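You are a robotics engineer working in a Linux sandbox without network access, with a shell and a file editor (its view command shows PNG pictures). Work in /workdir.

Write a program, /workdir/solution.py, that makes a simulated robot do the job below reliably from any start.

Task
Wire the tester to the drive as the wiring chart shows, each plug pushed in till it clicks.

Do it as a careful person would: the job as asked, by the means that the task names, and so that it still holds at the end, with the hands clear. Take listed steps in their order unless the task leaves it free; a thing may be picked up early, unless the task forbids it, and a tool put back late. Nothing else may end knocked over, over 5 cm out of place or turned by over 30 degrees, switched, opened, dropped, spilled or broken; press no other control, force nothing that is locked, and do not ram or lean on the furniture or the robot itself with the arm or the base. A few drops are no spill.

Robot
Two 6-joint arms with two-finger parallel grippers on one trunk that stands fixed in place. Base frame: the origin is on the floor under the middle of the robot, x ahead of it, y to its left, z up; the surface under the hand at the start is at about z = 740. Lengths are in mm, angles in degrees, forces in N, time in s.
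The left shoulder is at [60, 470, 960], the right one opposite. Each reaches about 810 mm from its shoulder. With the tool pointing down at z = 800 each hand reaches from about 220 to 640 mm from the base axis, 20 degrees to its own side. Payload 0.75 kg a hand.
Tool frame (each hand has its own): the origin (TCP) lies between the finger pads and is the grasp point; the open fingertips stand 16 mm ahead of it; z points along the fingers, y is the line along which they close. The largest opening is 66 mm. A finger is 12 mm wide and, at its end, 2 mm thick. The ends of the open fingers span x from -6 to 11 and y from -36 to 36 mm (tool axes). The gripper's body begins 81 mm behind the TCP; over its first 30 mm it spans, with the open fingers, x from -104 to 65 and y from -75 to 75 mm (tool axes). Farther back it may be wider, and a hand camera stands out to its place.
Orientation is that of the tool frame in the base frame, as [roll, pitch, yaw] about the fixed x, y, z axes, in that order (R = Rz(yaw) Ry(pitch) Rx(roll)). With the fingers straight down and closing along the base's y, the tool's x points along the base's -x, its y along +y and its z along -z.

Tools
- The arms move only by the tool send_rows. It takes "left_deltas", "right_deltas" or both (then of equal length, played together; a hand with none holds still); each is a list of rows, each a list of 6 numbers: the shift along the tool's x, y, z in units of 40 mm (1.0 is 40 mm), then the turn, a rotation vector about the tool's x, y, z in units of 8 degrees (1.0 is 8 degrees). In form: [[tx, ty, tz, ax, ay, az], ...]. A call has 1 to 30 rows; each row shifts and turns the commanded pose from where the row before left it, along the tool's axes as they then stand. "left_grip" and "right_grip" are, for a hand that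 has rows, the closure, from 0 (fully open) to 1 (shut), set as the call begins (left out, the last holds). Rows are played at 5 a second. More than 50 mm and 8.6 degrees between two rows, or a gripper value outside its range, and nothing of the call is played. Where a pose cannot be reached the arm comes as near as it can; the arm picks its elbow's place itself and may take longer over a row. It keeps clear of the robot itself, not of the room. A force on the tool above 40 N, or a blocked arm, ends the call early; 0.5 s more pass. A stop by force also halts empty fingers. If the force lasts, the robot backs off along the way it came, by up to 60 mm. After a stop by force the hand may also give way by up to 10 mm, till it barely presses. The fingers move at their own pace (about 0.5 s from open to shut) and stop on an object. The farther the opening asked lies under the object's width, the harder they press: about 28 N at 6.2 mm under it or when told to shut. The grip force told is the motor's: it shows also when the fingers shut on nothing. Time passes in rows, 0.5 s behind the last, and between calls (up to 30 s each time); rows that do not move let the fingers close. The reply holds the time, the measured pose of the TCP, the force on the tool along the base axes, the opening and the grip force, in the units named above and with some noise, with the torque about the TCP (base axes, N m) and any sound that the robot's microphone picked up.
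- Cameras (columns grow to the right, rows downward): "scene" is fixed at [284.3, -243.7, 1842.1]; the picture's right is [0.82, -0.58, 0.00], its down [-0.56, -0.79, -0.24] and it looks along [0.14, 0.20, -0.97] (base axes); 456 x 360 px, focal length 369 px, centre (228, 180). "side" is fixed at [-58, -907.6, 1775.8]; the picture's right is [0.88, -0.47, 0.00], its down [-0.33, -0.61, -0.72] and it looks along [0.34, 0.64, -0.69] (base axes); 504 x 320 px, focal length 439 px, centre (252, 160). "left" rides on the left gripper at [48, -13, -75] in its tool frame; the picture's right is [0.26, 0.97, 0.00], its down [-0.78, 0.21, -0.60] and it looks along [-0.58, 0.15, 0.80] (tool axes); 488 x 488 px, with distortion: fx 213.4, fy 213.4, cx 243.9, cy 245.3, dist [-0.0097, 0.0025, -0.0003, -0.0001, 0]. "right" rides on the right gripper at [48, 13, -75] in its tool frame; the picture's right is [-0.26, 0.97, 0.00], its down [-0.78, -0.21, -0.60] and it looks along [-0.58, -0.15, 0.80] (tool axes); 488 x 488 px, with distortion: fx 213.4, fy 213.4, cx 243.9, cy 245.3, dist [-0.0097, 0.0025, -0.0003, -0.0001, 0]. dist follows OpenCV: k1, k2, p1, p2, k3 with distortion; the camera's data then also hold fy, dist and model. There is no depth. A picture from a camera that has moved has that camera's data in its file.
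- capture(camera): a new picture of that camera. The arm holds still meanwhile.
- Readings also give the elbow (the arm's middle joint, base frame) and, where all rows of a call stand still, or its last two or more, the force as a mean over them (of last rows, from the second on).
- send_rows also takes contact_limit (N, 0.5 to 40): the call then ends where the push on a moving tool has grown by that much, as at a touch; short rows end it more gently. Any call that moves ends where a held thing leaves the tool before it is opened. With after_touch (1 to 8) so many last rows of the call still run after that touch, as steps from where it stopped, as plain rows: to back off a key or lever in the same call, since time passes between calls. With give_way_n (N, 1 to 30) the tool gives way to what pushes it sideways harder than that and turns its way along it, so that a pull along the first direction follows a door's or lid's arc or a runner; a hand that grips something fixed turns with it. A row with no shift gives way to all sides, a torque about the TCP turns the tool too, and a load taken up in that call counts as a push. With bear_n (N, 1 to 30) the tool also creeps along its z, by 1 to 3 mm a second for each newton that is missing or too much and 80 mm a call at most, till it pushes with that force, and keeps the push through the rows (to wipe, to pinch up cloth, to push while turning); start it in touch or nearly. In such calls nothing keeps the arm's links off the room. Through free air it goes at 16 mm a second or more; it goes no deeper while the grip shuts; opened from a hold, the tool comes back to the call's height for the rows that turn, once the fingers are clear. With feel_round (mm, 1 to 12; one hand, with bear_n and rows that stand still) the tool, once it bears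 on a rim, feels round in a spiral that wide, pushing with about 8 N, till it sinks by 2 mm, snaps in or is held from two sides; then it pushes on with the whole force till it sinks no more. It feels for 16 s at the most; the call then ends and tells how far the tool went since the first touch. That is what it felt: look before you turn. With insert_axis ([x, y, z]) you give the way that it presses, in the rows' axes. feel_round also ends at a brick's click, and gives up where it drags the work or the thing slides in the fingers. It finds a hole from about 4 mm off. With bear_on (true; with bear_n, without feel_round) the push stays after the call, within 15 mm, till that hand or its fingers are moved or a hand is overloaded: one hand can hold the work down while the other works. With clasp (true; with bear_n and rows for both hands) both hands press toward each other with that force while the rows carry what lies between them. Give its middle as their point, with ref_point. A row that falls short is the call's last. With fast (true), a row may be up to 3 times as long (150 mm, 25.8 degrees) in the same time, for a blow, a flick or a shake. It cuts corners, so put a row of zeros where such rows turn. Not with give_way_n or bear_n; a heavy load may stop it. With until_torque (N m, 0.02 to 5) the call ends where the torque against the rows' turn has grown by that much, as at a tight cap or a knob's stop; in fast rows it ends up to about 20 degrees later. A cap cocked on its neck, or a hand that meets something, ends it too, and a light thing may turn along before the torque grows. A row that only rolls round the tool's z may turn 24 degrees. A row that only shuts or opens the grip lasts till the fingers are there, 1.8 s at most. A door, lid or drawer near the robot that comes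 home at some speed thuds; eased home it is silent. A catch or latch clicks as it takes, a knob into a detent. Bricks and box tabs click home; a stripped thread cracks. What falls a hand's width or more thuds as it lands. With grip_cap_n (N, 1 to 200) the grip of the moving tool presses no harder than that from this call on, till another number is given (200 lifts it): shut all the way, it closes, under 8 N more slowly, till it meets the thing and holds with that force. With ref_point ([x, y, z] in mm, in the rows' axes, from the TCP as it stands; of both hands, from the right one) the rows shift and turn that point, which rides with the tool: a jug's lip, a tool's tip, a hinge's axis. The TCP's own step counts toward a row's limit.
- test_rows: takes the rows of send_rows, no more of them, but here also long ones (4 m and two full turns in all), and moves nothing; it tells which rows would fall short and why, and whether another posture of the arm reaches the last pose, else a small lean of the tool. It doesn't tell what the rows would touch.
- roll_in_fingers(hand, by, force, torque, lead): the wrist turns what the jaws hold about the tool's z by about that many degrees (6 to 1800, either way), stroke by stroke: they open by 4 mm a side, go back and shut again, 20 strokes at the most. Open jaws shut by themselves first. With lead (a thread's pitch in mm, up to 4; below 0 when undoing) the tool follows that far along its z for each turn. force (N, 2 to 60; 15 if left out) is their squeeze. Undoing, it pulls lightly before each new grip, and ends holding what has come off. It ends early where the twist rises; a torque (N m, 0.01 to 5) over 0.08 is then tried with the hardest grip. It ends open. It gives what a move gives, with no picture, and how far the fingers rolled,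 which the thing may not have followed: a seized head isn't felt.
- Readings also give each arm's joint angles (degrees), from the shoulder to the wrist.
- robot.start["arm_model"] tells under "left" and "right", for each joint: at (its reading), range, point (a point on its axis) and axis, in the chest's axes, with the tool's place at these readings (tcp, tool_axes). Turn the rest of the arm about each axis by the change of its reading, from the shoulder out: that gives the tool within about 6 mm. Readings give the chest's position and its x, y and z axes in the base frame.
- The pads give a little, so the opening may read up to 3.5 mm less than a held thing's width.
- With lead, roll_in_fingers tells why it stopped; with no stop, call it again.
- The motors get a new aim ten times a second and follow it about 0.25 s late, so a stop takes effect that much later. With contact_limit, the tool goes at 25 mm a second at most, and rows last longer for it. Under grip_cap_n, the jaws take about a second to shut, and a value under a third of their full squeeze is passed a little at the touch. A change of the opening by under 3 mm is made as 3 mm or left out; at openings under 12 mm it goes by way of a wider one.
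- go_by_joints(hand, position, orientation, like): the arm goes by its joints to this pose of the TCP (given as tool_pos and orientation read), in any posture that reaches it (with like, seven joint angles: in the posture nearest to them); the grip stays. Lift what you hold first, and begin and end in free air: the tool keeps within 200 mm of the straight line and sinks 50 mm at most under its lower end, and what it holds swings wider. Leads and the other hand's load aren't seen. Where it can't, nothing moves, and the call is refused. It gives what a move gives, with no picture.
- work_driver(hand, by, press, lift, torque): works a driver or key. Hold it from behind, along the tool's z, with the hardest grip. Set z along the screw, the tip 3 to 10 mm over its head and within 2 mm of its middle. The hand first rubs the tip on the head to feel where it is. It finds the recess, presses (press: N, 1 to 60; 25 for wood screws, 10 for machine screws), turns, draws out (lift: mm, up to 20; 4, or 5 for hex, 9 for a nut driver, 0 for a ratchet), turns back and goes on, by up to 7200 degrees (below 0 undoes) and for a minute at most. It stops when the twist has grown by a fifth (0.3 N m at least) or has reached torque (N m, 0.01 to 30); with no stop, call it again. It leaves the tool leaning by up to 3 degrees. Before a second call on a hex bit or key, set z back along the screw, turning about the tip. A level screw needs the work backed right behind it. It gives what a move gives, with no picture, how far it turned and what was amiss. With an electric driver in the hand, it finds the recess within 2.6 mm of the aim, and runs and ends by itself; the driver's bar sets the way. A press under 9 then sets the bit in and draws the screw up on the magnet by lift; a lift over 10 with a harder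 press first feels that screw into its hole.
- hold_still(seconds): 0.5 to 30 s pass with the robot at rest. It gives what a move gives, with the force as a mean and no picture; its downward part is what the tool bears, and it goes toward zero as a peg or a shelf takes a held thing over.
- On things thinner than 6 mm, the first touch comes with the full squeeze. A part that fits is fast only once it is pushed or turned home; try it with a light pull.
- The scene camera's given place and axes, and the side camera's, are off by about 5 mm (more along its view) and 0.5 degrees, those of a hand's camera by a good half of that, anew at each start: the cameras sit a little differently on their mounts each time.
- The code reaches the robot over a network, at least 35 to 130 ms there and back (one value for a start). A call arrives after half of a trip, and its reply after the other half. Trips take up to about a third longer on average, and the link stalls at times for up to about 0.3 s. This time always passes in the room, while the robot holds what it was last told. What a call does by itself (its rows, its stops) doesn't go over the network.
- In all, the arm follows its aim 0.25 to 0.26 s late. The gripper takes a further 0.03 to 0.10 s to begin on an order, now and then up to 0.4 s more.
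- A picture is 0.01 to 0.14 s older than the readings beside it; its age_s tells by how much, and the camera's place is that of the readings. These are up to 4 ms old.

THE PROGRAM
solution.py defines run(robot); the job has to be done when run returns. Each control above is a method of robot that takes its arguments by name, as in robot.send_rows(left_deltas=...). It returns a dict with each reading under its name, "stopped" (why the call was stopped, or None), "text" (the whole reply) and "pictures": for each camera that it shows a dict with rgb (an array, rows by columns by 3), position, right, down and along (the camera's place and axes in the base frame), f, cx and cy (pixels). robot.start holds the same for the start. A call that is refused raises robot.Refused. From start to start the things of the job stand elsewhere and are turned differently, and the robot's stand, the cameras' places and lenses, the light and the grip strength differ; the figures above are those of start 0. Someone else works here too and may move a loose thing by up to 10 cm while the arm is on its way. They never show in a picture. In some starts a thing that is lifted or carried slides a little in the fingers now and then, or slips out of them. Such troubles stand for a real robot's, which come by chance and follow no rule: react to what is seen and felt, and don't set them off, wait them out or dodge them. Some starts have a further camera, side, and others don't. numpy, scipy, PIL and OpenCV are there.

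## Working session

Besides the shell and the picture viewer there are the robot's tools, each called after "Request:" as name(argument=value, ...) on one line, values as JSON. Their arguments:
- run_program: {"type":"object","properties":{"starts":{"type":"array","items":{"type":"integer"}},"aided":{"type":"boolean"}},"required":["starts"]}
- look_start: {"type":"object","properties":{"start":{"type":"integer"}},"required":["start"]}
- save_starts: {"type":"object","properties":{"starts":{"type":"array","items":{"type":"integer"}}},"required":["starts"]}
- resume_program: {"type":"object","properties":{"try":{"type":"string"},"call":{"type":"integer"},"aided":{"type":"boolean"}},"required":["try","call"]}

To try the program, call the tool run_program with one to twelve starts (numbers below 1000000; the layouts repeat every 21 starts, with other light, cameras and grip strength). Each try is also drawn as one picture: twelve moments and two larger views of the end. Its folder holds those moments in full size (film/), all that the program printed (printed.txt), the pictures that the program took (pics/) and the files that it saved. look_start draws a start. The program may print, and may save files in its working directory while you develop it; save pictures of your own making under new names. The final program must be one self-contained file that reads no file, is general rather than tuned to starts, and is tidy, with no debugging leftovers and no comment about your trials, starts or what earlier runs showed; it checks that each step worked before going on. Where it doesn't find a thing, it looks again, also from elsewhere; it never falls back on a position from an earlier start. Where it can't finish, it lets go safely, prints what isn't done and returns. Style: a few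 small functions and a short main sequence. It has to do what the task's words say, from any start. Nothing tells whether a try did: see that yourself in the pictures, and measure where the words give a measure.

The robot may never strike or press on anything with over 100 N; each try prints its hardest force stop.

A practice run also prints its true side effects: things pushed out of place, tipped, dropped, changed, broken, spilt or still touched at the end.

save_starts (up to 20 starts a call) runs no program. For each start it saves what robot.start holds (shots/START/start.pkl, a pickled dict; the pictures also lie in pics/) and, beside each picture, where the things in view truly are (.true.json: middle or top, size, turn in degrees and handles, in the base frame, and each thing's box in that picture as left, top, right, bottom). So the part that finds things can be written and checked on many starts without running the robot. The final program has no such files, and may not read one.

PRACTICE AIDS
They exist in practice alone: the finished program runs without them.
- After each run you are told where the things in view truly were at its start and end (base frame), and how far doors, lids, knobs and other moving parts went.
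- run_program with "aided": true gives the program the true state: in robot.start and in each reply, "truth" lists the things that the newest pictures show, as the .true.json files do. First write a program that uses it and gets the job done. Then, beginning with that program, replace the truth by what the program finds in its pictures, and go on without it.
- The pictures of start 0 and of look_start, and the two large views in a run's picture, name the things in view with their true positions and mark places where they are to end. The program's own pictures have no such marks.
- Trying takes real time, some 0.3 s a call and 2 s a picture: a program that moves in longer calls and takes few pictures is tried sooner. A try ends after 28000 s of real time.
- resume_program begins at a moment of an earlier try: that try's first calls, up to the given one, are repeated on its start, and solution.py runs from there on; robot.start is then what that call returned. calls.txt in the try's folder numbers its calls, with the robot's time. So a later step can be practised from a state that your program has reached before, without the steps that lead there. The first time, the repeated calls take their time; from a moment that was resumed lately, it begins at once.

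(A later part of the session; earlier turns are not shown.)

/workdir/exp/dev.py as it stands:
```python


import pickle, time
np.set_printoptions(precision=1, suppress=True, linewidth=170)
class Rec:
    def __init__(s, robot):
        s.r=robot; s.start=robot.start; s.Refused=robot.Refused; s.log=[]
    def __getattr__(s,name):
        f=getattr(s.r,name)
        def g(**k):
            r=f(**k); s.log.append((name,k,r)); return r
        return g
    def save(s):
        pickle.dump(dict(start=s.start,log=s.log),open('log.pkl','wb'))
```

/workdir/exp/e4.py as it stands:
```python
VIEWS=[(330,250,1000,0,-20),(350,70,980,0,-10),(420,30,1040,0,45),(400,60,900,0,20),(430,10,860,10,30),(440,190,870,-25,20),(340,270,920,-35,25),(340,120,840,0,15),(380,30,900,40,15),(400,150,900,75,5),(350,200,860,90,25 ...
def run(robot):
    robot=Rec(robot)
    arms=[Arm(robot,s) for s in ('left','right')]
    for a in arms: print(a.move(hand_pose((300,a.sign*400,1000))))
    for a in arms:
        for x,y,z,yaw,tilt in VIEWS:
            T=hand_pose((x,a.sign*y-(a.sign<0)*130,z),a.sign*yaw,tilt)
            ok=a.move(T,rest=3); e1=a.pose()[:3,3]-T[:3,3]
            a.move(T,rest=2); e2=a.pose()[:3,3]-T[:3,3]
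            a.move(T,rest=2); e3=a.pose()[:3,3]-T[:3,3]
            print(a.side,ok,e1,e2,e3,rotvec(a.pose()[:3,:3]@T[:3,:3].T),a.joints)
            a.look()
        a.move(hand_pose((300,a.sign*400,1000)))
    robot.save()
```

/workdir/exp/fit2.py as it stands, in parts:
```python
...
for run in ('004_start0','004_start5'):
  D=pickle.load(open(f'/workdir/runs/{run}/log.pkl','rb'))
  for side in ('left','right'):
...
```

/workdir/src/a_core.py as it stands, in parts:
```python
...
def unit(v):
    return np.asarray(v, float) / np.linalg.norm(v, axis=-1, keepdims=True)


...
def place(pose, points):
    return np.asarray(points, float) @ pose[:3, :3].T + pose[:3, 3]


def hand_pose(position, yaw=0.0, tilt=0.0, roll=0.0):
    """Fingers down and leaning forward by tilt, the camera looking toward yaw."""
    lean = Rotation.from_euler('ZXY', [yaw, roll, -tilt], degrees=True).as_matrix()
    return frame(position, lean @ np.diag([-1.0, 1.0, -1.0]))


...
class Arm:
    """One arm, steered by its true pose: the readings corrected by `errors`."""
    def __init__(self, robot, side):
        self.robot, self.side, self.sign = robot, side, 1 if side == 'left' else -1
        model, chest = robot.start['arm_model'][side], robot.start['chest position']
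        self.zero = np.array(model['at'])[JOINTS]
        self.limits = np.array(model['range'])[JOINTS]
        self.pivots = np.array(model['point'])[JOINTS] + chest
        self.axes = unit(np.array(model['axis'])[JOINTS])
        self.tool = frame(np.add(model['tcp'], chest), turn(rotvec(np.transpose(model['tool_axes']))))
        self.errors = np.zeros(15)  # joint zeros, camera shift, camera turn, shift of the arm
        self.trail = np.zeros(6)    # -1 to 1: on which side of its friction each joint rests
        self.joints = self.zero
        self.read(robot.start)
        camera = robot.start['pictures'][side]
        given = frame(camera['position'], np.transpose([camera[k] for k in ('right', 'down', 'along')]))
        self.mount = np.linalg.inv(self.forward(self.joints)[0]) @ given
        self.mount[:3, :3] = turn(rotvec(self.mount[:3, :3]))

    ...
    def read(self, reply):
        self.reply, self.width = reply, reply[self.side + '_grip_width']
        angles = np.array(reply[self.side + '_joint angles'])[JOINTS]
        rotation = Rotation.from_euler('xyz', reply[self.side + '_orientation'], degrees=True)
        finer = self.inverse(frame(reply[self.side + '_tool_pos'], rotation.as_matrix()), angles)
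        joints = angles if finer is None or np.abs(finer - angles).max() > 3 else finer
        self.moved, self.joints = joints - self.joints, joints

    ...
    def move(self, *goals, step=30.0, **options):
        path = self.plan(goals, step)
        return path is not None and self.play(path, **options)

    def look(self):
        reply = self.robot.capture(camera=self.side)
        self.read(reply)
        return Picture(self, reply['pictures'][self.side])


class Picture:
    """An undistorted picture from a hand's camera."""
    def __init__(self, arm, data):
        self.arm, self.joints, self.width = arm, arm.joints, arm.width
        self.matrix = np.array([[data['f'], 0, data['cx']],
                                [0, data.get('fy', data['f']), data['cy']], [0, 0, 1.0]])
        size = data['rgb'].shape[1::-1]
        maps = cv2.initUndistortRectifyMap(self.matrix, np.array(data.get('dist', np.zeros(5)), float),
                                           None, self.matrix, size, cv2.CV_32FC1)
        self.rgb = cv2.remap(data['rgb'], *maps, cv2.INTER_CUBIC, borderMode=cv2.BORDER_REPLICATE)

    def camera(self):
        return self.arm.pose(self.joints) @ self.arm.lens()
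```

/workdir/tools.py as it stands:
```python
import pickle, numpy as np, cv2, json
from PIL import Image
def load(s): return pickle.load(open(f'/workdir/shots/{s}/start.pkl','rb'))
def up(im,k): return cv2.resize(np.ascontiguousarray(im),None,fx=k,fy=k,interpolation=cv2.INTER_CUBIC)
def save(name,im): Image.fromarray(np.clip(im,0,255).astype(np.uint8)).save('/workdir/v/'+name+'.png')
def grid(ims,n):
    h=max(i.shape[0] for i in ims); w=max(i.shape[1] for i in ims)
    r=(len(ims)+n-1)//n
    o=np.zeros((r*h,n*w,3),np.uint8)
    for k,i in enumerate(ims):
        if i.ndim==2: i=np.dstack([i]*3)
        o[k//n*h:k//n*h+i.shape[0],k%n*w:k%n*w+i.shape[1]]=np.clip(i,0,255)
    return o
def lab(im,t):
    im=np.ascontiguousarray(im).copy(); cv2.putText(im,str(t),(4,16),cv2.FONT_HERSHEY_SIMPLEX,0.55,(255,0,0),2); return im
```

Request:
run_program(starts=[0,1,2,3,4,5,8,9,11,13,16,18])

```text
start 0: the program crashed; ended at 10 s after 6 calls; force stops 0; side effects: none; picture: runs/006_start0/film.png
truly, at the start (base frame, mm): black lead middle [236.0, 20.0, 743.0]; black plug middle [239.0, 327.0, 747.0], turned -180.0 degrees; black plug middle [233.0, -288.0, 747.0], turned -180.0 degrees; purple lead middle [357.0, -129.0, 743.0]; purple plug middle [363.0, 178.0, 747.0], turned 179.0 degrees; purple plug middle [350.0, -437.0, 747.0], turned -2.0 degrees; orange lead middle [398.0, -107.0, 743.0]; orange plug middle [398.0, 200.0, 747.0], turned -180.0 degrees; orange plug middle [398.0, -415.0, 747.0], turned 0.0 degrees; yellow lead middle [451.0, -27.0, 743.0]; yellow plug middle [461.0, 280.0, 747.0], turned 179.0 degrees; yellow plug middle [441.0, -334.0, 747.0], turned -2.0 degrees; green lead middle [480.0, -100.0, 743.0]; green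 plug middle [490.0, 207.0, 747.0], turned 179.0 degrees; green plug middle [470.0, -408.0, 747.0], turned -2.0 degrees
truly, at the end (base frame, mm): black lead middle [236.0, 20.0, 743.0]; black plug middle [239.0, 327.0, 747.0], turned -180.0 degrees; black plug middle [233.0, -288.0, 747.0], turned -180.0 degrees; purple lead middle [357.0, -129.0, 743.0]; purple plug middle [363.0, 178.0, 747.0], turned 179.0 degrees; purple plug middle [350.0, -437.0, 747.0], turned -2.0 degrees; orange lead middle [398.0, -107.0, 743.0]; orange plug middle [398.0, 200.0, 747.0], turned -180.0 degrees; orange plug middle [398.0, -415.0, 747.0], turned 0.0 degrees; yellow lead middle [451.0, -27.0, 743.0]; yellow plug middle [461.0, 280.0, 747.0], turned 179.0 degrees; yellow plug middle [441.0, -334.0, 747.0], turned -2.0 degrees; green lead middle [480.0, -100.0, 743.0]; green plug middle [490.0, 207.0, 747.0], turned 179.0 degrees; green plug middle [470.0, -408.0, 747.0], turned -2.0 degrees
True
True
left True [-1.1  0.2 -1.4] [ 1.1 -0.4  0.8] [-0.8  0.1 -0.2] [-0.1  0.1 -0.1] [33.   9.6 91.6 10.9 95.7 32.4]
Traceback (most recent call last):
  File "solution.py", line 203, in run
    a.look()
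    ~~~~~~^^
  File "solution.py", line 159, in look
    self.read(reply)
    ~~~~~~~~~^^^^^^^
  File "solution.py", line 101, in read
    self.reply, self.width = reply, reply[self.side + '_grip_width']
                                    ~~~~~^^^^^^^^^^^^^^^^^^^^^^^^^^^
KeyError: 'left_grip_width'

start 1: the program crashed; ended at 10 s after 6 calls; force stops 0; side effects: none; picture: runs/006_start1/film.png
truly, at the start (base frame, mm): black lead middle [225.0, -228.0, 743.0]; black plug middle [208.0, 79.0, 747.0], turned -176.0 degrees; black plug middle [242.0, -535.0, 747.0], turned -176.0 degrees; purple lead middle [339.0, -109.0, 743.0]; purple plug middle [366.0, 197.0, 747.0], turned 177.0 degrees; purple plug middle [316.0, -416.0, 747.0], turned -5.0 degrees; orange lead middle [373.0, -279.0, 744.0]; orange plug middle [470.0, 3.0, 752.0], turned 136.0 degrees; orange plug middle [355.0, -584.0, 747.0], turned 0.0 degrees; yellow lead middle [402.0, -249.0, 743.0]; yellow plug middle [410.0, 59.0, 747.0], turned 179.0 degrees; yellow plug middle [394.0, -556.0, 747.0], turned -2.0 degrees; green lead middle [471.0, -114.0, 743.0]; green plug middle [471.0, 193.0, 747.0], turned -179.0 degrees; green plug middle [471.0, -422.0, 747.0], turned -1.0 degrees
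truly, at the end (base frame, mm): black lead middle [225.0, -228.0, 743.0]; black plug middle [208.0, 79.0, 747.0], turned -176.0 degrees; black plug middle [242.0, -535.0, 747.0], turned -176.0 degrees; purple lead middle [339.0, -109.0, 743.0]; purple plug middle [366.0, 197.0, 747.0], turned 177.0 degrees; purple plug middle [316.0, -416.0, 747.0], turned -5.0 degrees; orange lead middle [373.0, -279.0, 744.0]; orange plug middle [470.0, 3.0, 752.0], turned 136.0 degrees; orange plug middle [355.0, -584.0, 747.0], turned 0.0 degrees; yellow lead middle [402.0, -249.0, 743.0]; yellow plug middle [410.0, 59.0, 747.0], turned 179.0 degrees; yellow plug middle [394.0, -556.0, 747.0], turned -2.0 degrees; green lead middle [471.0, -114.0, 743.0]; green plug middle [471.0, 193.0, 747.0], turned -179.0 degrees; green plug middle [471.0, -422.0, 747.0], turned -1.0 degrees
True
True
left True [ 1.1  0.1 -3.7] [-0.5 -0.4 -0. ] [ 0.1  0.4 -1.3] [0.1 0.3 0.2] [32.9  9.9 91.5 10.9 95.8 32.5]
Traceback (most recent call last):
  File "solution.py", line 203, in run
    a.look()
    ~~~~~~^^
  File "solution.py", line 159, in look
    self.read(reply)
    ~~~~~~~~~^^^^^^^
  File "solution.py", line 101, in read
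    self.reply, self.width = reply, reply[self.side + '_grip_width']
                                    ~~~~~^^^^^^^^^^^^^^^^^^^^^^^^^^^
KeyError: 'left_grip_width'

start 2: the program crashed; ended at 10 s after 6 calls; force stops 0; side effects: none; picture: runs/006_start2/film.png
truly, at the start (base frame, mm): black lead middle [300.0, 140.0, 743.0]; black plug middle [311.0, 447.0, 747.0], turned 179.0 degrees; black plug middle [288.0, -168.0, 747.0], turned 178.0 degrees; purple lead middle [430.0, -90.0, 744.0]; purple plug middle [463.0, 214.0, 747.0], turned -176.0 degrees; purple plug middle [394.0, -395.0, 747.0], turned 1.0 degrees; orange lead middle [421.0, 3.0, 745.0]; orange plug middle [372.0, 303.0, 747.0], turned -176.0 degrees; orange plug middle [526.0, -284.0, 748.0], turned -76.0 degrees; yellow lead middle [433.0, 24.0, 743.0]; yellow plug middle [408.0, 329.0, 747.0], turned -174.0 degrees; yellow plug middle [458.0, -282.0, 747.0], turned 3.0 degrees; green lead middle [512.0, -63.0, 743.0]; green plug middle [517.0, 244.0, 747.0], turned 180.0 degrees; green plug middle [507.0, -371.0, 747.0], turned -2.0 degrees
truly, at the end (base frame, mm): black lead middle [300.0, 140.0, 743.0]; black plug middle [311.0, 447.0, 747.0], turned 179.0 degrees; black plug middle [288.0, -168.0, 747.0], turned 178.0 degrees; purple lead middle [430.0, -90.0, 744.0]; purple plug middle [463.0, 214.0, 747.0], turned -176.0 degrees; purple plug middle [394.0, -395.0, 747.0], turned 1.0 degrees; orange lead middle [421.0, 3.0, 745.0]; orange plug middle [372.0, 303.0, 747.0], turned -176.0 degrees; orange plug middle [526.0, -284.0, 748.0], turned -76.0 degrees; yellow lead middle [433.0, 24.0, 743.0]; yellow plug middle [408.0, 329.0, 747.0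], turned -174.0 degrees; yellow plug middle [458.0, -282.0, 747.0], turned 3.0 degrees; green lead middle [512.0, -63.0, 743.0]; green plug middle [517.0, 244.0, 747.0], turned 180.0 degrees; green plug middle [507.0, -371.0, 747.0], turned -2.0 degrees
True
True
left True [ 0.7  0.4 -3.4] [ 0.2 -0.4 -0.1] [-0.   0.4  0.8] [ 0.1  0.  -0. ] [33.   9.7 91.3 10.7 95.9 32.5]
Traceback (most recent call last):
  File "solution.py", line 203, in run
    a.look()
    ~~~~~~^^
  File "solution.py", line 159, in look
    self.read(reply)
    ~~~~~~~~~^^^^^^^
  File "solution.py", line 101, in read
    self.reply, self.width = reply, reply[self.side + '_grip_width']
                                    ~~~~~^^^^^^^^^^^^^^^^^^^^^^^^^^^
KeyError: 'left_grip_width'

start 3: the program crashed; ended at 10 s after 6 calls; force stops 0; side effects: none; picture: runs/006_start3/film.png
truly, at the start (base frame, mm): black lead middle [275.0, -14.0, 743.0]; black plug middle [311.0, 292.0, 747.0], turned 174.0 degrees; black plug middle [238.0, -319.0, 747.0], turned 174.0 degrees; purple lead middle [376.0, -186.0, 744.0]; purple plug middle [328.0, 113.0, 747.0], turned 175.0 degrees; purple plug middle [435.0, -486.0, 747.0], turned 10.0 degrees; orange lead middle [345.0, -120.0, 743.0]; orange plug middle [389.0, 185.0, 747.0], turned 178.0 degrees; orange plug middle [296.0, -424.0, 747.0], turned -9.0 degrees; yellow lead middle [517.0, -160.0, 744.0]; yellow plug middle [430.0, 126.0, 748.0], turned -140.0 degrees; yellow plug middle [563.0, -462.0, 747.0], turned 15.0 degrees; green lead middle [475.0, -68.0, 743.0]; green plug middle [449.0, 237.0, 747.0], turned -174.0 degrees; green plug middle [503.0, -374.0, 747.0], turned 5.0 degrees
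truly, at the end (base frame, mm): black lead middle [275.0, -14.0, 743.0]; black plug middle [311.0, 292.0, 747.0], turned 174.0 degrees; black plug middle [238.0, -319.0, 747.0], turned 174.0 degrees; purple lead middle [376.0, -186.0, 744.0]; purple plug middle [328.0, 113.0, 747.0], turned 175.0 degrees; purple plug middle [435.0, -486.0, 747.0], turned 10.0 degrees; orange lead middle [345.0, -120.0, 743.0]; orange plug middle [389.0, 185.0, 747.0], turned 178.0 degrees; orange plug middle [296.0, -424.0, 747.0], turned -9.0 degrees; yellow lead middle [517.0, -160.0, 744.0]; yellow plug middle [430.0, 126.0, 748.0], turned -140.0 degrees; yellow plug middle [563.0, -462.0, 747.0], turned 15.0 degrees; green lead middle [475.0, -68.0, 743.0]; green plug middle [449.0, 237.0, 747.0], turned -174.0 degrees; green plug middle [503.0, -374.0, 747.0], turned 5.0 degrees
True
True
left True [ 2.1  1.  -3.6] [0.1 0.2 0.7] [-0.6 -0.7 -1.6] [ 0.1  0.4 -0.1] [33.1 10.  91.4 10.9 95.9 32.4]
Traceback (most recent call last):
  File "solution.py", line 203, in run
    a.look()
    ~~~~~~^^
  File "solution.py", line 159, in look
    self.read(reply)
    ~~~~~~~~~^^^^^^^
  File "solution.py", line 101, in read
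    self.reply, self.width = reply, reply[self.side + '_grip_width']
                                    ~~~~~^^^^^^^^^^^^^^^^^^^^^^^^^^^
KeyError: 'left_grip_width'

start 4: the program crashed; ended at 10 s after 6 calls; force stops 0; side effects: none; picture: runs/006_start4/film.png
truly, at the start (base frame, mm): black lead middle [247.0, -114.0, 743.0]; black plug middle [290.0, 190.0, 747.0], turned 173.0 degrees; black plug middle [203.0, -419.0, 747.0], turned 172.0 degrees; purple lead middle [314.0, -85.0, 743.0]; purple plug middle [334.0, 222.0, 747.0], turned 177.0 degrees; purple plug middle [294.0, -392.0, 747.0], turned -4.0 degrees; orange lead middle [328.0, -228.0, 743.0]; orange plug middle [343.0, 79.0, 747.0], turned 178.0 degrees; orange plug middle [312.0, -535.0, 747.0], turned -3.0 degrees; yellow lead middle [398.0, -190.0, 743.0]; yellow plug middle [390.0, 118.0, 747.0], turned -178.0 degrees; yellow plug middle [406.0, -497.0, 747.0], turned 1.0 degrees; green lead middle [470.0, -126.0, 743.0]; green plug middle [470.0, 182.0, 747.0], turned -180.0 degrees; green plug middle [469.0, -433.0, 747.0], turned -1.0 degrees
truly, at the end (base frame, mm): black lead middle [247.0, -114.0, 743.0]; black plug middle [290.0, 190.0, 747.0], turned 173.0 degrees; black plug middle [203.0, -419.0, 747.0], turned 172.0 degrees; purple lead middle [314.0, -85.0, 743.0]; purple plug middle [334.0, 222.0, 747.0], turned 177.0 degrees; purple plug middle [294.0, -392.0, 747.0], turned -4.0 degrees; orange lead middle [328.0, -228.0, 743.0]; orange plug middle [343.0, 79.0, 747.0], turned 178.0 degrees; orange plug middle [312.0, -535.0, 747.0], turned -3.0 degrees; yellow lead middle [398.0, -190.0, 743.0]; yellow plug middle [390.0, 118.0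, 747.0], turned -178.0 degrees; yellow plug middle [406.0, -497.0, 747.0], turned 1.0 degrees; green lead middle [470.0, -126.0, 743.0]; green plug middle [470.0, 182.0, 747.0], turned -180.0 degrees; green plug middle [469.0, -433.0, 747.0], turned -1.0 degrees
True
True
left True [ 1.9 -0.6 -2.4] [-0.2 -0.2  0.1] [-0.3  0.4 -0.1] [-0.  -0.1 -0.1] [33.   9.6 91.7 10.7 95.6 32.4]
Traceback (most recent call last):
  File "solution.py", line 203, in run
    a.look()
    ~~~~~~^^
  File "solution.py", line 159, in look
    self.read(reply)
    ~~~~~~~~~^^^^^^^
  File "solution.py", line 101, in read
    self.reply, self.width = reply, reply[self.side + '_grip_width']
                                    ~~~~~^^^^^^^^^^^^^^^^^^^^^^^^^^^
KeyError: 'left_grip_width'

start 5: the program crashed; ended at 10 s after 6 calls; force stops 0; side effects: none; picture: runs/006_start5/film.png
truly, at the start (base frame, mm): black lead middle [298.0, -12.0, 743.0]; black plug middle [281.0, 295.0, 747.0], turned -176.0 degrees; black plug middle [316.0, -319.0, 747.0], turned -176.0 degrees; purple lead middle [371.0, -59.0, 744.0]; purple plug middle [413.0, 238.0, 747.0], turned -168.0 degrees; purple plug middle [347.0, -362.0, 747.0], turned -1.0 degrees; orange lead middle [369.0, -187.0, 743.0]; orange plug middle [385.0, 113.0, 748.0], turned 171.0 degrees; orange plug middle [360.0, -491.0, 747.0], turned -3.0 degrees; yellow lead middle [396.0, -36.0, 744.0]; yellow plug middle [363.0, 267.0, 747.0], turned -176.0 degrees; yellow plug middle [423.0, -341.0, 747.0], turned 6.0 degrees; green lead middle [522.0, -114.0, 743.0]; green plug middle [533.0, 194.0, 747.0], turned 178.0 degrees; green plug middle [511.0, -421.0, 747.0], turned -3.0 degrees
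truly, at the end (base frame, mm): black lead middle [298.0, -12.0, 743.0]; black plug middle [281.0, 295.0, 747.0], turned -176.0 degrees; black plug middle [316.0, -319.0, 747.0], turned -176.0 degrees; purple lead middle [371.0, -59.0, 744.0]; purple plug middle [413.0, 238.0, 747.0], turned -168.0 degrees; purple plug middle [347.0, -362.0, 747.0], turned -1.0 degrees; orange lead middle [369.0, -187.0, 743.0]; orange plug middle [385.0, 113.0, 748.0], turned 171.0 degrees; orange plug middle [360.0, -491.0, 747.0], turned -3.0 degrees; yellow lead middle [396.0, -36.0, 744.0]; yellow plug middle [363.0, 267.0, 747.0], turned -176.0 degrees; yellow plug middle [423.0, -341.0, 747.0], turned 6.0 degrees; green lead middle [522.0, -114.0, 743.0]; green plug middle [533.0, 194.0, 747.0], turned 178.0 degrees; green plug middle [511.0, -421.0, 747.0], turned -3.0 degrees
True
True
left True [ 2.1  1.2 -3.9] [0.6 0.2 0.2] [-0.9  0.   0.2] [0.3 0.2 0.3] [33.1  9.7 91.4 10.8 96.  32.9]
Traceback (most recent call last):
  File "solution.py", line 203, in run
    a.look()
    ~~~~~~^^
  File "solution.py", line 159, in look
    self.read(reply)
    ~~~~~~~~~^^^^^^^
  File "solution.py", line 101, in read
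    self.reply, self.width = reply, reply[self.side + '_grip_width']
                                    ~~~~~^^^^^^^^^^^^^^^^^^^^^^^^^^^
KeyError: 'left_grip_width'

start 8: the program crashed; ended at 10 s after 6 calls; force stops 0; side effects: none; picture: runs/006_start8/film.png
truly, at the start (base frame, mm): black lead middle [216.0, -161.0, 743.0]; black plug middle [206.0, 146.0, 747.0], turned -177.0 degrees; black plug middle [226.0, -468.0, 747.0], turned -178.0 degrees; purple lead middle [335.0, -128.0, 745.0]; purple plug middle [319.0, 173.0, 747.0], turned -7.0 degrees; purple plug middle [318.0, -426.0, 747.0], turned 166.0 degrees; orange lead middle [319.0, -190.0, 743.0]; orange plug middle [358.0, 115.0, 747.0], turned 179.0 degrees; orange plug middle [274.0, -495.0, 747.0], turned -8.0 degrees; yellow lead middle [395.0, -100.0, 743.0]; yellow plug middle [400.0, 207.0, 747.0], turned 180.0 degrees; yellow plug middle [391.0, -407.0, 748.0], turned -92.0 degrees; green lead middle [416.0, -223.0, 743.0]; green plug middle [464.0, 81.0, 747.0], turned 172.0 degrees; green plug middle [369.0, -527.0, 747.0], turned -10.0 degrees
truly, at the end (base frame, mm): black lead middle [216.0, -161.0, 743.0]; black plug middle [206.0, 146.0, 747.0], turned -177.0 degrees; black plug middle [226.0, -468.0, 747.0], turned -178.0 degrees; purple lead middle [335.0, -128.0, 745.0]; purple plug middle [319.0, 173.0, 747.0], turned -7.0 degrees; purple plug middle [318.0, -426.0, 747.0], turned 166.0 degrees; orange lead middle [319.0, -190.0, 743.0]; orange plug middle [358.0, 115.0, 747.0], turned 179.0 degrees; orange plug middle [274.0, -495.0, 747.0], turned -8.0 degrees; yellow lead middle [395.0, -100.0, 743.0]; yellow plug middle [400.0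, 207.0, 747.0], turned 180.0 degrees; yellow plug middle [391.0, -407.0, 748.0], turned -92.0 degrees; green lead middle [416.0, -223.0, 743.0]; green plug middle [464.0, 81.0, 747.0], turned 172.0 degrees; green plug middle [369.0, -527.0, 747.0], turned -10.0 degrees
True
True
left True [ 3.3 -0.2 -1.5] [-0.   0.9  0.5] [ 0.8 -0.4  0.2] [-0.2 -0.5  0.1] [33.   9.5 91.5 10.7 95.3 32.5]
Traceback (most recent call last):
  File "solution.py", line 203, in run
    a.look()
    ~~~~~~^^
  File "solution.py", line 159, in look
    self.read(reply)
    ~~~~~~~~~^^^^^^^
  File "solution.py", line 101, in read
    self.reply, self.width = reply, reply[self.side + '_grip_width']
                                    ~~~~~^^^^^^^^^^^^^^^^^^^^^^^^^^^
KeyError: 'left_grip_width'

start 9: the program crashed; ended at 10 s after 6 calls; force stops 0; side effects: none; picture: runs/006_start9/film.png
truly, at the start (base frame, mm): black lead middle [233.0, 88.0, 743.0]; black plug middle [204.0, 394.0, 747.0], turned -174.0 degrees; black plug middle [262.0, -218.0, 747.0], turned -174.0 degrees; purple lead middle [411.0, -84.0, 744.0]; purple plug middle [418.0, 221.0, 748.0], turned -103.0 degrees; purple plug middle [393.0, -388.0, 747.0], turned -175.0 degrees; orange lead middle [333.0, 36.0, 743.0]; orange plug middle [314.0, 342.0, 747.0], turned -176.0 degrees; orange plug middle [351.0, -271.0, 747.0], turned 3.0 degrees; yellow lead middle [407.0, 90.0, 744.0]; yellow plug middle [387.0, 395.0, 747.0], turned -177.0 degrees; yellow plug middle [474.0, -204.0, 748.0], turned -65.0 degrees; green lead middle [445.0, 29.0, 743.0]; green plug middle [425.0, 336.0, 747.0], turned -176.0 degrees; green plug middle [466.0, -278.0, 747.0], turned 0.0 degrees; wiring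 chart middle [764.0, 14.0, 913.0], turned -89.0 degrees
truly, at the end (base frame, mm): black lead middle [233.0, 88.0, 743.0]; black plug middle [204.0, 394.0, 747.0], turned -174.0 degrees; black plug middle [262.0, -218.0, 747.0], turned -174.0 degrees; purple lead middle [411.0, -84.0, 744.0]; purple plug middle [418.0, 221.0, 748.0], turned -103.0 degrees; purple plug middle [393.0, -388.0, 747.0], turned -175.0 degrees; orange lead middle [333.0, 36.0, 743.0]; orange plug middle [314.0, 342.0, 747.0], turned -176.0 degrees; orange plug middle [351.0, -271.0, 747.0], turned 3.0 degrees; yellow lead middle [407.0, 90.0, 744.0]; yellow plug middle [387.0, 395.0, 747.0], turned -177.0 degrees; yellow plug middle [474.0, -204.0, 748.0], turned -65.0 degrees; green lead middle [445.0, 29.0, 743.0]; green plug middle [425.0, 336.0, 747.0], turned -176.0 degrees; green plug middle [466.0, -278.0, 747.0], turned 0.0 degrees
True
True
left True [ 0.7  1.3 -1.8] [ 0.7 -0.5  0.5] [-0.7  0.2  0.1] [ 0.   0.1 -0.2] [33.1  9.7 91.5 10.8 95.8 32.3]
Traceback (most recent call last):
  File "solution.py", line 203, in run
    a.look()
    ~~~~~~^^
  File "solution.py", line 159, in look
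    self.read(reply)
    ~~~~~~~~~^^^^^^^
  File "solution.py", line 101, in read
    self.reply, self.width = reply, reply[self.side + '_grip_width']
                                    ~~~~~^^^^^^^^^^^^^^^^^^^^^^^^^^^
KeyError: 'left_grip_width'

start 11: the program crashed; ended at 10 s after 6 calls; force stops 0; side effects: none; picture: runs/006_start11/film.png
truly, at the start (base frame, mm): black lead middle [241.0, -93.0, 744.0]; black plug middle [207.0, 212.0, 747.0], turned -173.0 degrees; black plug middle [281.0, -399.0, 748.0], turned -86.0 degrees; purple lead middle [404.0, -320.0, 743.0]; purple plug middle [365.0, -15.0, 747.0], turned -172.0 degrees; purple plug middle [444.0, -625.0, 747.0], turned 7.0 degrees; orange lead middle [292.0, -171.0, 743.0]; orange plug middle [343.0, 130.0, 747.0], turned 170.0 degrees; orange plug middle [232.0, -467.0, 747.0], turned 179.0 degrees; yellow lead middle [469.0, -89.0, 743.0]; yellow plug middle [465.0, 218.0, 747.0], turned -179.0 degrees; yellow plug middle [467.0, -397.0, 747.0], turned -2.0 degrees; green lead middle [455.0, -230.0, 743.0]; green plug middle [453.0, 78.0, 747.0], turned -179.0 degrees; green plug middle [458.0, -538.0, 747.0], turned 0.0 degrees
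truly, at the end (base frame, mm): black lead middle [241.0, -93.0, 744.0]; black plug middle [207.0, 212.0, 747.0], turned -173.0 degrees; black plug middle [281.0, -399.0, 748.0], turned -86.0 degrees; purple lead middle [404.0, -320.0, 743.0]; purple plug middle [365.0, -15.0, 747.0], turned -172.0 degrees; purple plug middle [444.0, -625.0, 747.0], turned 7.0 degrees; orange lead middle [292.0, -171.0, 743.0]; orange plug middle [343.0, 130.0, 747.0], turned 170.0 degrees; orange plug middle [232.0, -467.0, 747.0], turned 179.0 degrees; yellow lead middle [469.0, -89.0, 743.0]; yellow plug middle [465.0, 218.0, 747.0], turned -179.0 degrees; yellow plug middle [467.0, -397.0, 747.0], turned -2.0 degrees; green lead middle [455.0, -230.0, 743.0]; green plug middle [453.0, 78.0, 747.0], turned -179.0 degrees; green plug middle [458.0, -538.0, 747.0], turned 0.0 degrees
True
True
left True [ 2.7  3.3 -3.4] [-0.3 -0.6  0.3] [-0.8  0.6 -0.4] [-0.   0.2  0.1] [32.9  9.6 91.6 10.9 95.8 32.4]
Traceback (most recent call last):
  File "solution.py", line 203, in run
    a.look()
    ~~~~~~^^
  File "solution.py", line 159, in look
    self.read(reply)
    ~~~~~~~~~^^^^^^^
  File "solution.py", line 101, in read
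    self.reply, self.width = reply, reply[self.side + '_grip_width']
                                    ~~~~~^^^^^^^^^^^^^^^^^^^^^^^^^^^
KeyError: 'left_grip_width'

start 13: the program crashed; ended at 10 s after 6 calls; force stops 0; side effects: none; picture: runs/006_start13/film.png
truly, at the start (base frame, mm): black lead middle [223.0, -153.0, 743.0]; black plug middle [231.0, 155.0, 747.0], turned 180.0 degrees; black plug middle [215.0, -460.0, 747.0], turned 179.0 degrees; purple lead middle [353.0, -217.0, 743.0]; purple plug middle [296.0, 85.0, 747.0], turned -163.0 degrees; purple plug middle [404.0, -521.0, 747.0], turned 10.0 degrees; orange lead middle [303.0, -43.0, 743.0]; orange plug middle [273.0, 263.0, 747.0], turned -174.0 degrees; orange plug middle [333.0, -349.0, 747.0], turned 5.0 degrees; yellow lead middle [376.0, -38.0, 744.0]; yellow plug middle [419.0, 263.0, 747.0], turned 176.0 degrees; yellow plug middle [246.0, -304.0, 747.0], turned -49.0 degrees; green lead middle [460.0, -116.0, 743.0]; green plug middle [496.0, 188.0, 747.0], turned 166.0 degrees; green plug middle [426.0, -421.0, 747.0], turned -8.0 degrees
truly, at the end (base frame, mm): black lead middle [223.0, -153.0, 743.0]; black plug middle [231.0, 155.0, 747.0], turned 180.0 degrees; black plug middle [215.0, -460.0, 747.0], turned 179.0 degrees; purple lead middle [353.0, -217.0, 743.0]; purple plug middle [296.0, 85.0, 747.0], turned -163.0 degrees; purple plug middle [404.0, -521.0, 747.0], turned 10.0 degrees; orange lead middle [303.0, -43.0, 743.0]; orange plug middle [273.0, 263.0, 747.0], turned -174.0 degrees; orange plug middle [333.0, -349.0, 747.0], turned 5.0 degrees; yellow lead middle [376.0, -38.0, 744.0]; yellow plug middle [419.0, 263.0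, 747.0], turned 176.0 degrees; yellow plug middle [246.0, -304.0, 747.0], turned -49.0 degrees; green lead middle [460.0, -116.0, 743.0]; green plug middle [496.0, 188.0, 747.0], turned 166.0 degrees; green plug middle [426.0, -421.0, 747.0], turned -8.0 degrees
True
True
left True [ 1.3  2.8 -5. ] [-1.  -0.6  1. ] [-0.3  0.6 -0.1] [-0.5 -0.3 -0.2] [32.9  9.3 91.9 10.9 95.3 32. ]
Traceback (most recent call last):
  File "solution.py", line 203, in run
    a.look()
    ~~~~~~^^
  File "solution.py", line 159, in look
    self.read(reply)
    ~~~~~~~~~^^^^^^^
  File "solution.py", line 101, in read
    self.reply, self.width = reply, reply[self.side + '_grip_width']
                                    ~~~~~^^^^^^^^^^^^^^^^^^^^^^^^^^^
KeyError: 'left_grip_width'

start 16: the program crashed; ended at 10 s after 6 calls; force stops 0; side effects: none; picture: runs/006_start16/film.png
truly, at the start (base frame, mm): black lead middle [298.0, 28.0, 744.0]; black plug middle [380.0, 316.0, 747.0], turned -10.0 degrees; black plug middle [181.0, -239.0, 748.0], turned 175.0 degrees; purple lead middle [278.0, -69.0, 743.0]; purple plug middle [283.0, 238.0, 747.0], turned 180.0 degrees; purple plug middle [274.0, -377.0, 747.0], turned -3.0 degrees; orange lead middle [339.0, -164.0, 744.0]; orange plug middle [255.0, 127.0, 748.0], turned -65.0 degrees; orange plug middle [367.0, -470.0, 747.0], turned 3.0 degrees; yellow lead middle [401.0, -97.0, 743.0]; yellow plug middle [395.0, 210.0, 747.0], turned -179.0 degrees; yellow plug middle [406.0, -405.0, 747.0], turned 1.0 degrees; green lead middle [472.0, -156.0, 743.0]; green plug middle [466.0, 152.0, 747.0], turned -178.0 degrees; green plug middle [479.0, -463.0, 747.0], turned 1.0 degrees
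truly, at the end (base frame, mm): black lead middle [298.0, 28.0, 744.0]; black plug middle [380.0, 316.0, 747.0], turned -10.0 degrees; black plug middle [181.0, -239.0, 748.0], turned 175.0 degrees; purple lead middle [278.0, -69.0, 743.0]; purple plug middle [283.0, 238.0, 747.0], turned 180.0 degrees; purple plug middle [274.0, -377.0, 747.0], turned -3.0 degrees; orange lead middle [339.0, -164.0, 744.0]; orange plug middle [255.0, 127.0, 748.0], turned -65.0 degrees; orange plug middle [367.0, -470.0, 747.0], turned 3.0 degrees; yellow lead middle [401.0, -97.0, 743.0]; yellow plug middle [395.0, 210.0, 747.0], turned -179.0 degrees; yellow plug middle [406.0, -405.0, 747.0], turned 1.0 degrees; green lead middle [472.0, -156.0, 743.0]; green plug middle [466.0, 152.0, 747.0], turned -178.0 degrees; green plug middle [479.0, -463.0, 747.0], turned 1.0 degrees
True
True
left True [-1.3 -1.9 -2.2] [1.3 0.7 0.6] [-0.4  0.4  0.4] [-0.1 -0.   0.2] [32.9  9.5 91.6 10.9 95.7 32.6]
Traceback (most recent call last):
  File "solution.py", line 203, in run
    a.look()
    ~~~~~~^^
  File "solution.py", line 159, in look
    self.read(reply)
    ~~~~~~~~~^^^^^^^
  File "solution.py", line 101, in read
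    self.reply, self.width = reply, reply[self.side + '_grip_width']
                                    ~~~~~^^^^^^^^^^^^^^^^^^^^^^^^^^^
KeyError: 'left_grip_width'

start 18: the program crashed; ended at 10 s after 6 calls; force stops 0; side effects: none; picture: runs/006_start18/film.png
truly, at the start (base frame, mm): black lead middle [235.0, -83.0, 744.0]; black plug middle [203.0, 219.0, 747.0], turned -177.0 degrees; black plug middle [243.0, -378.0, 748.0], turned -117.0 degrees; purple lead middle [268.0, -136.0, 743.0]; purple plug middle [280.0, 167.0, 747.0], turned -9.0 degrees; purple plug middle [196.0, -423.0, 747.0], turned -34.0 degrees; orange lead middle [405.0, -50.0, 743.0]; orange plug middle [459.0, 251.0, 747.0], turned 171.0 degrees; orange plug middle [351.0, -350.0, 747.0], turned -177.0 degrees; yellow lead middle [384.0, -74.0, 744.0]; yellow plug middle [360.0, 232.0, 747.0], turned -176.0 degrees; yellow plug middle [403.0, -381.0, 747.0], turned -1.0 degrees; green lead middle [461.0, -148.0, 743.0]; green plug middle [482.0, 157.0, 747.0], turned 168.0 degrees; green plug middle [470.0, -455.0, 747.0], turned 1.0 degrees
truly, at the end (base frame, mm): black lead middle [235.0, -83.0, 744.0]; black plug middle [203.0, 219.0, 747.0], turned -177.0 degrees; black plug middle [243.0, -378.0, 748.0], turned -117.0 degrees; purple lead middle [268.0, -136.0, 743.0]; purple plug middle [280.0, 167.0, 747.0], turned -9.0 degrees; purple plug middle [196.0, -423.0, 747.0], turned -34.0 degrees; orange lead middle [405.0, -50.0, 743.0]; orange plug middle [459.0, 251.0, 747.0], turned 171.0 degrees; orange plug middle [351.0, -350.0, 747.0], turned -177.0 degrees; yellow lead middle [384.0, -74.0, 744.0]; yellow plug middle [360.0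, 232.0, 747.0], turned -176.0 degrees; yellow plug middle [403.0, -381.0, 747.0], turned -1.0 degrees; green lead middle [461.0, -148.0, 743.0]; green plug middle [482.0, 157.0, 747.0], turned 168.0 degrees; green plug middle [470.0, -455.0, 747.0], turned 1.0 degrees
True
True
left True [ 2.1  1.2 -4.1] [-0.5  0.1  0.4] [ 0.3  0.9 -0.1] [ 0.1 -0.1  0.1] [33.   9.7 91.5 10.7 95.7 32.5]
Traceback (most recent call last):
  File "solution.py", line 203, in run
    a.look()
    ~~~~~~^^
  File "solution.py", line 159, in look
    self.read(reply)
    ~~~~~~~~~^^^^^^^
  File "solution.py", line 101, in read
    self.reply, self.width = reply, reply[self.side + '_grip_width']
                                    ~~~~~^^^^^^^^^^^^^^^^^^^^^^^^^^^
KeyError: 'left_grip_width'
```

```bash
cd /workdir; python3 - <<'E'
s=open('src/a_core.py').read()
s=s.replace("""        reply = self.robot.capture(camera=self.side)
        self.read(reply)
        return Picture(self, reply['pictures'][self.side])""","""        return Picture(self, self.robot.capture(camera=self.side)['pictures'][self.side])""")
open('src/a_core.py','w').write(s)
s=open('exp/e4.py').read()
s=s.replace("print(a.side,ok,","robot.notes.append((a.side,ok,").replace("a.joints)","a.joints))").replace("print(a.move(hand_pose((300,a.sign*400,1000))))","a.move(hand_pose((300,a.sign*400,1000)))")
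open('exp/e4.py','w').write(s)
s=open('exp/dev.py').read()
s=s.replace("s.log=[]","s.log=[]; s.notes=[]").replace("log=s.log)","log=s.log,notes=s.notes)")
open('exp/dev.py','w').write(s)
E
cat src/a_core.py exp/dev.py exp/e4.py > solution.py; rm -rf runs/006*
```

```text
(no output)
```

Request:
run_program(starts=[1])

```text
start 1: the program ran to its end; ended at 118 s after 92 calls; force stops 0; side effects: none; picture: runs/007_start1/film.png
truly, at the start (base frame, mm): black lead middle [225.0, -228.0, 743.0]; black plug middle [208.0, 79.0, 747.0], turned -176.0 degrees; black plug middle [242.0, -535.0, 747.0], turned -176.0 degrees; purple lead middle [339.0, -109.0, 743.0]; purple plug middle [366.0, 197.0, 747.0], turned 177.0 degrees; purple plug middle [316.0, -416.0, 747.0], turned -5.0 degrees; orange lead middle [373.0, -279.0, 744.0]; orange plug middle [470.0, 3.0, 752.0], turned 136.0 degrees; orange plug middle [355.0, -584.0, 747.0], turned 0.0 degrees; yellow lead middle [402.0, -249.0, 743.0]; yellow plug middle [410.0, 59.0, 747.0], turned 179.0 degrees; yellow plug middle [394.0, -556.0, 747.0], turned -2.0 degrees; green lead middle [471.0, -114.0, 743.0]; green plug middle [471.0, 193.0, 747.0], turned -179.0 degrees; green plug middle [471.0, -422.0, 747.0], turned -1.0 degrees
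truly, at the end (base frame, mm): black lead middle [225.0, -228.0, 743.0]; black plug middle [208.0, 79.0, 747.0], turned -176.0 degrees; black plug middle [242.0, -535.0, 747.0], turned -176.0 degrees; purple lead middle [339.0, -109.0, 743.0]; purple plug middle [366.0, 197.0, 747.0], turned 177.0 degrees; purple plug middle [316.0, -416.0, 747.0], turned -5.0 degrees; orange lead middle [373.0, -279.0, 744.0]; orange plug middle [470.0, 3.0, 752.0], turned 136.0 degrees; orange plug middle [355.0, -584.0, 747.0], turned 0.0 degrees; yellow lead middle [402.0, -249.0, 743.0]; yellow plug middle [410.0, 59.0, 747.0], turned 179.0 degrees; yellow plug middle [394.0, -556.0, 747.0], turned -2.0 degrees; green lead middle [471.0, -114.0, 743.0]; green plug middle [471.0, 193.0, 747.0], turned -179.0 degrees; green plug middle [471.0, -422.0, 747.0], turned -1.0 degrees
```

```bash
cd /workdir; python3 - <<'E'
s=open('src/a_core.py').read()
s+='''
    def project(self, points):
        seen = place(np.linalg.inv(self.camera()), points)
        seen[..., 2] = np.maximum(seen[..., 2], 1.0)
        return (seen[..., :2] / seen[..., 2:]) * self.matrix.diagonal()[:2] + self.matrix[:2, 2]

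    def rays(self, pixels):
        """Directions of these pixels in the camera's own axes."""
        return unit(np.c_[pixels, np.ones(len(pixels))] @ np.linalg.inv(self.matrix).T)

    def sample(self, image, points):
        """The values of an image of this picture at 3D points (rows by columns by 3), and where it sees them."""
        pixels = self.project(points).astype(np.float32)
        return (cv2.remap(image, pixels, None, cv2.INTER_LINEAR),
                cv2.remap(self.arm.clear, pixels, None, cv2.INTER_NEAREST) > 0)
'''
s=s.replace("""        self.joints = self.zero
""","""        self.clear = None           # the pixels that the open fingers leave free
        self.joints = self.zero
""")
s=s.replace("""borderMode=cv2.BORDER_REPLICATE)
""","""borderMode=cv2.BORDER_REPLICATE)
        self.grey = cv2.cvtColor(self.rgb, cv2.COLOR_RGB2GRAY)
        self.features = None
""")
open('src/a_core.py','w').write(s)
E
cat > src/b_calib.py <<'E'


# ---------------------------------------------------------------- calibration

ERROR_SPREAD = np.array([2, 1, 1, 4, 2, 4] + [2.0] * 3 + [0.35] * 3 + [0.8] * 3)


def mask_fingers(arm, pictures):
    """The fingers are what stays dark in all of a hand's pictures."""
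    light = np.percentile([p.grey for p in pictures if p.arm is arm], 85, axis=0)
    dark = ndimage.binary_opening(light < 0.5 * np.percentile(light, 70), iterations=2)
    arm.clear = (~ndimage.binary_dilation(dark, iterations=3, border_value=1)).astype(np.uint8)


def matched_rays(first, second):
    """Rays, in each camera's axes, to features that both pictures show."""
    for picture in (first, second):
        if picture.features is None:
            finder = cv2.SIFT_create(1200, contrastThreshold=0.015, enable_precise_upscale=True)
            free = cv2.erode(picture.arm.clear, np.ones((7, 7)))
            spots, looks = finder.detectAndCompute(cv2.normalize(picture.grey, None, 0, 255, cv2.NORM_MINMAX), free)
            picture.features = np.array([spot.pt for spot in spots]), looks
    if min(len(first.features[0]), len(second.features[0])) < 15:
        return None
    pairs = cv2.BFMatcher().knnMatch(first.features[1], second.features[1], k=2)
    pairs = np.array([(a.queryIdx, a.trainIdx) for a, b in pairs if a.distance < 0.68 * b.distance])
    if len(pairs) < 15:
        return None
    here, there = first.rays(first.features[0][pairs[:, 0]]), second.rays(second.features[0][pairs[:, 1]])
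    agree = cv2.findEssentialMat(here[:, :2] / here[:, 2:], there[:, :2] / there[:, 2:], np.eye(3),
                                 cv2.RANSAC, 0.999, 0.004)[1]
    if agree is None or agree.sum() < 12:
        return None
    return here[agree.ravel() > 0], there[agree.ravel() > 0]


def calibrate(arms, pictures):
    """Set the arms' errors so that the rays to the same feature meet. Returns the median miss in pixels."""
    found = [(i, k, matched_rays(pictures[i], pictures[k]))
             for i, k in itertools.combinations(range(len(pictures)), 2)]
    found = [(i, k, *rays) for i, k, rays in found if rays is not None]
    one, other = (np.concatenate([np.full(len(pair[2]), pair[n]) for pair in found]) for n in (0, 1))
    here, there = (np.concatenate([pair[n] for pair in found]) for n in (2, 3))
    weight = np.concatenate([np.full(len(pair[2]), (1 + len(pair[2]) / 15) ** -0.5) for pair in found])

    def misses(errors):
        for arm, own in zip(arms, errors.reshape(2, -1)):
            arm.errors = own * ERROR_SPREAD
        cameras = np.array([picture.camera() for picture in pictures])
        a = np.einsum('nij,nj->ni', cameras[one, :3, :3], here)
        b = np.einsum('nij,nj->ni', cameras[other, :3, :3], there)
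        base = cameras[other, :3, 3] - cameras[one, :3, 3]
        across_a, across_b = np.cross(base, a), np.cross(base, b)
        size = np.sqrt((across_a ** 2 + across_b ** 2).sum(1) + 25)
        return pictures[0].matrix[0, 0] * (across_a * b).sum(1) / size

    errors = np.concatenate([arm.errors / ERROR_SPREAD for arm in arms])
    for tolerance in (30, 10, 4, 2, 1, 0.6, 0.4, 0.4, 0.4):
        miss = misses(errors)
        trust = weight / np.hypot(miss, tolerance) * 1.5
        slopes = np.transpose([(misses(errors + step) - miss) * trust / 1e-3 for step in 1e-3 * np.eye(30)])
        errors = errors - np.linalg.solve(slopes.T @ slopes + np.eye(30), slopes.T @ (miss * trust) + errors)
    return np.median(np.abs(misses(errors)))
E
cat > off.py <<'E'
import sys,pickle,glob,time,json,numpy as np
from tools import *
G={}
def loadsrc():
    src=''.join(open(f).read() for f in sorted(glob.glob('/workdir/src/*.py')))
    open('/tmp/allsrc.py','w').write(src); exec(compile(src,'/tmp/allsrc.py','exec'),G); return G
globals().update({k:v for k,v in loadsrc().items() if not k.startswith('__')})
np.set_printoptions(precision=2,suppress=True,linewidth=180)
class R_: pass
def replay(run):
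    D=pickle.load(open(f'/workdir/runs/{run}/log.pkl','rb')); r=R_(); r.start=D['start']
    arms=[Arm(r,s) for s in ('left','right')]; pics=[]
    for n,(name,k,rep) in enumerate(D['log']):
        if name=='capture':
            c=k['camera']
            if c in('left','right'):
                p=Picture(arms[c=='right'],rep['pictures'][c]); p.call=n; p.truth=rep.get('truth'); pics.append(p)
        elif 'left_tool_pos' in rep:
            for a in arms: a.read(rep)
    return arms,pics,D
def truth(s):
    T={}
    for f in glob.glob(f'/workdir/shots/{s}/pics/*.true.json'):
        for t in json.load(open(f))['things']:
            if 'plug' in t['name']: T[(t['name'].split()[0],t['centre'][1]>-50)]=np.array(t['centre'])
    return T
E
python3 - <<'E'
from off import *
arms,pics,D=replay('007_start1')
for n in D['notes']: print(n[0][0],n[2].round(1),n[3].round(1),n[4].round(1),n[5].round(1),end=' | ' if n[0][0]=='l' else ' || ')
print()
for a in arms: mask_fingers(a,pics)
t=time.time(); print(calibrate(arms,pics),time.time()-t)
for a in arms: print(a.errors)
# table orthos
X,Y=np.meshgrid(np.arange(700,100,-1.),np.arange(500,-700,-1.),indexing='ij')
P=np.dstack([X,Y,0*X+744]); S=[]
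for p in pics:
    im,ok=p.sample(p.rgb,P); S.append(np.where(ok[...,None],im,np.nan))
import warnings; warnings.simplefilter('ignore')
m=np.nan_to_num(np.nanmedian(S,0)).astype(np.uint8).copy()
for k,c in truth(1).items(): cv2.circle(m,(int(500-c[1]),int(700-c[0])),1,(255,0,0),-1)
save('a',m)
save('b',grid([cv2.resize(p.rgb[::-1,::-1],(200,200),interpolation=cv2.INTER_AREA) for p in pics],8))
E
```

```text
l [ 0.7 -0.2 -3.2] [ 0.2  0.1 -0.2] [-0.3  0.4 -0.3] [ 0.  -0.  -0.1] | l [ 1.  -0.5 -2.5] [ 0.7 -0.7 -1.3] [-0.2 -0.3  0.2] [-0.2  0.  -0.1] | l [-2.3  0.6 -0.3] [1.  0.6 0.5] [0.3 0.  0.3] [ 0.1 -0.  -0.1] | l [ 1.3 -0.2  2.3] [-0.8  0.2 -1.6] [-0.5 -0.6 -0.3] [ 0.1  0.2 -0.2] | l [-0.6 -0.9  1.1] [ 1.7  0.3 -0.8] [-0.4  0.3 -0.8] [0.1 0.  0. ] | l [1.2 0.8 0.8] [-1.2 -1.1 -0.2] [-0.6 -0.4  0.1] [ 0.1 -0.  -0.1] | l [-2.   2.   1.2] [ 0.3 -0.8 -2.1] [-1.1  0.   2.1] [-0.2  0.2  0.2] | l [ 3.1 -1.4 -2.3] [ 0.5 -0.4 -0.2] [0.7 0.9 0.2] [ 0.2 -0.1  0.1] | l [-1.5  1.5  0.6] [-0.6  0.3  0.1] [-0.  -0.5 -0.4] [ 0.1  0.2 -0.3] | l [ 1.   0.  -2.3] [-0.4 -1.   2.2] [0.5 0.  0. ] [-0.2  0.1  0.3] | l [-0.  -0.1  0.3] [-0.7  0.  -1.1] [-0.5  0.   0.4] [-0.1 -0.   0.2] | r [ 0.8  0.1 -3. ] [-0.5  0.5  2.9] [ 0.2  0.1 -1.4] [-0.3  0.3 -0.2] || r [ 2.9 -0.7 -3.6] [-1.8 -0.7  0.1] [ 0.2 -0.5  0. ] [-0.2 -0.   0.2] || r [-1.4  0.5 -1.1] [0.1 1.4 0.8] [ 0.8 -0.4  1.2] [ 0.  -0.3  0.1] || r [-0.4  3.1  1. ] [ 0.6 -1.  -0.2] [ 0.2 -1.5  0.1] [-0.1  0.  -0.2] || r [-0.7 -1.3 -0.1] [0.4 1.5 1.1] [-0.  -0.3 -1.2] [-0.2 -0.1  0.2] || r [-2.2  2.2  0.7] [-0.8 -0.2 -0.4] [0.6 0.1 0.4] [-0.  -0.   0.3] || r [-0.   0.7  1.1] [-0.6  0.1 -3.2] [ 0.7 -0.4  3.4] [-0.  -0.4  0.2] || r [ 1.7 -2.4 -2.9] [0.4 0.4 0.4] [-0.7 -0.2 -1. ] [-0.1  0.2  0.1] || r [ 1.  -1.4 -0.6] [ 1.2 -0.   0.9] [ 0.1 -0.3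 -1.4] [ 0.1  0.  -0.2] || r [-2.   0.5  0.5] [-0.8  0.7  0.2] [-0.  -1.2 -0.8] [-0.3  0.1 -0.2] || r [1.5 0.6 2.2] [-1.  -0.5 -1.1] [-1.3 -0.3 -0.4] [-0.1  0.3 -0.2] || 
0.12513673643212245 6.055706024169922
[-0.02  0.54 -0.45  0.41 -0.42 -2.43  1.44 -1.01 -2.88 -0.19 -0.16 -0.15 -0.01  0.45  0.24]
[-0.74  0.75 -0.61  1.61  0.32  0.39  1.89  2.18 -1.04 -0.3   0.07 -0.    0.01 -0.45 -0.24]
```

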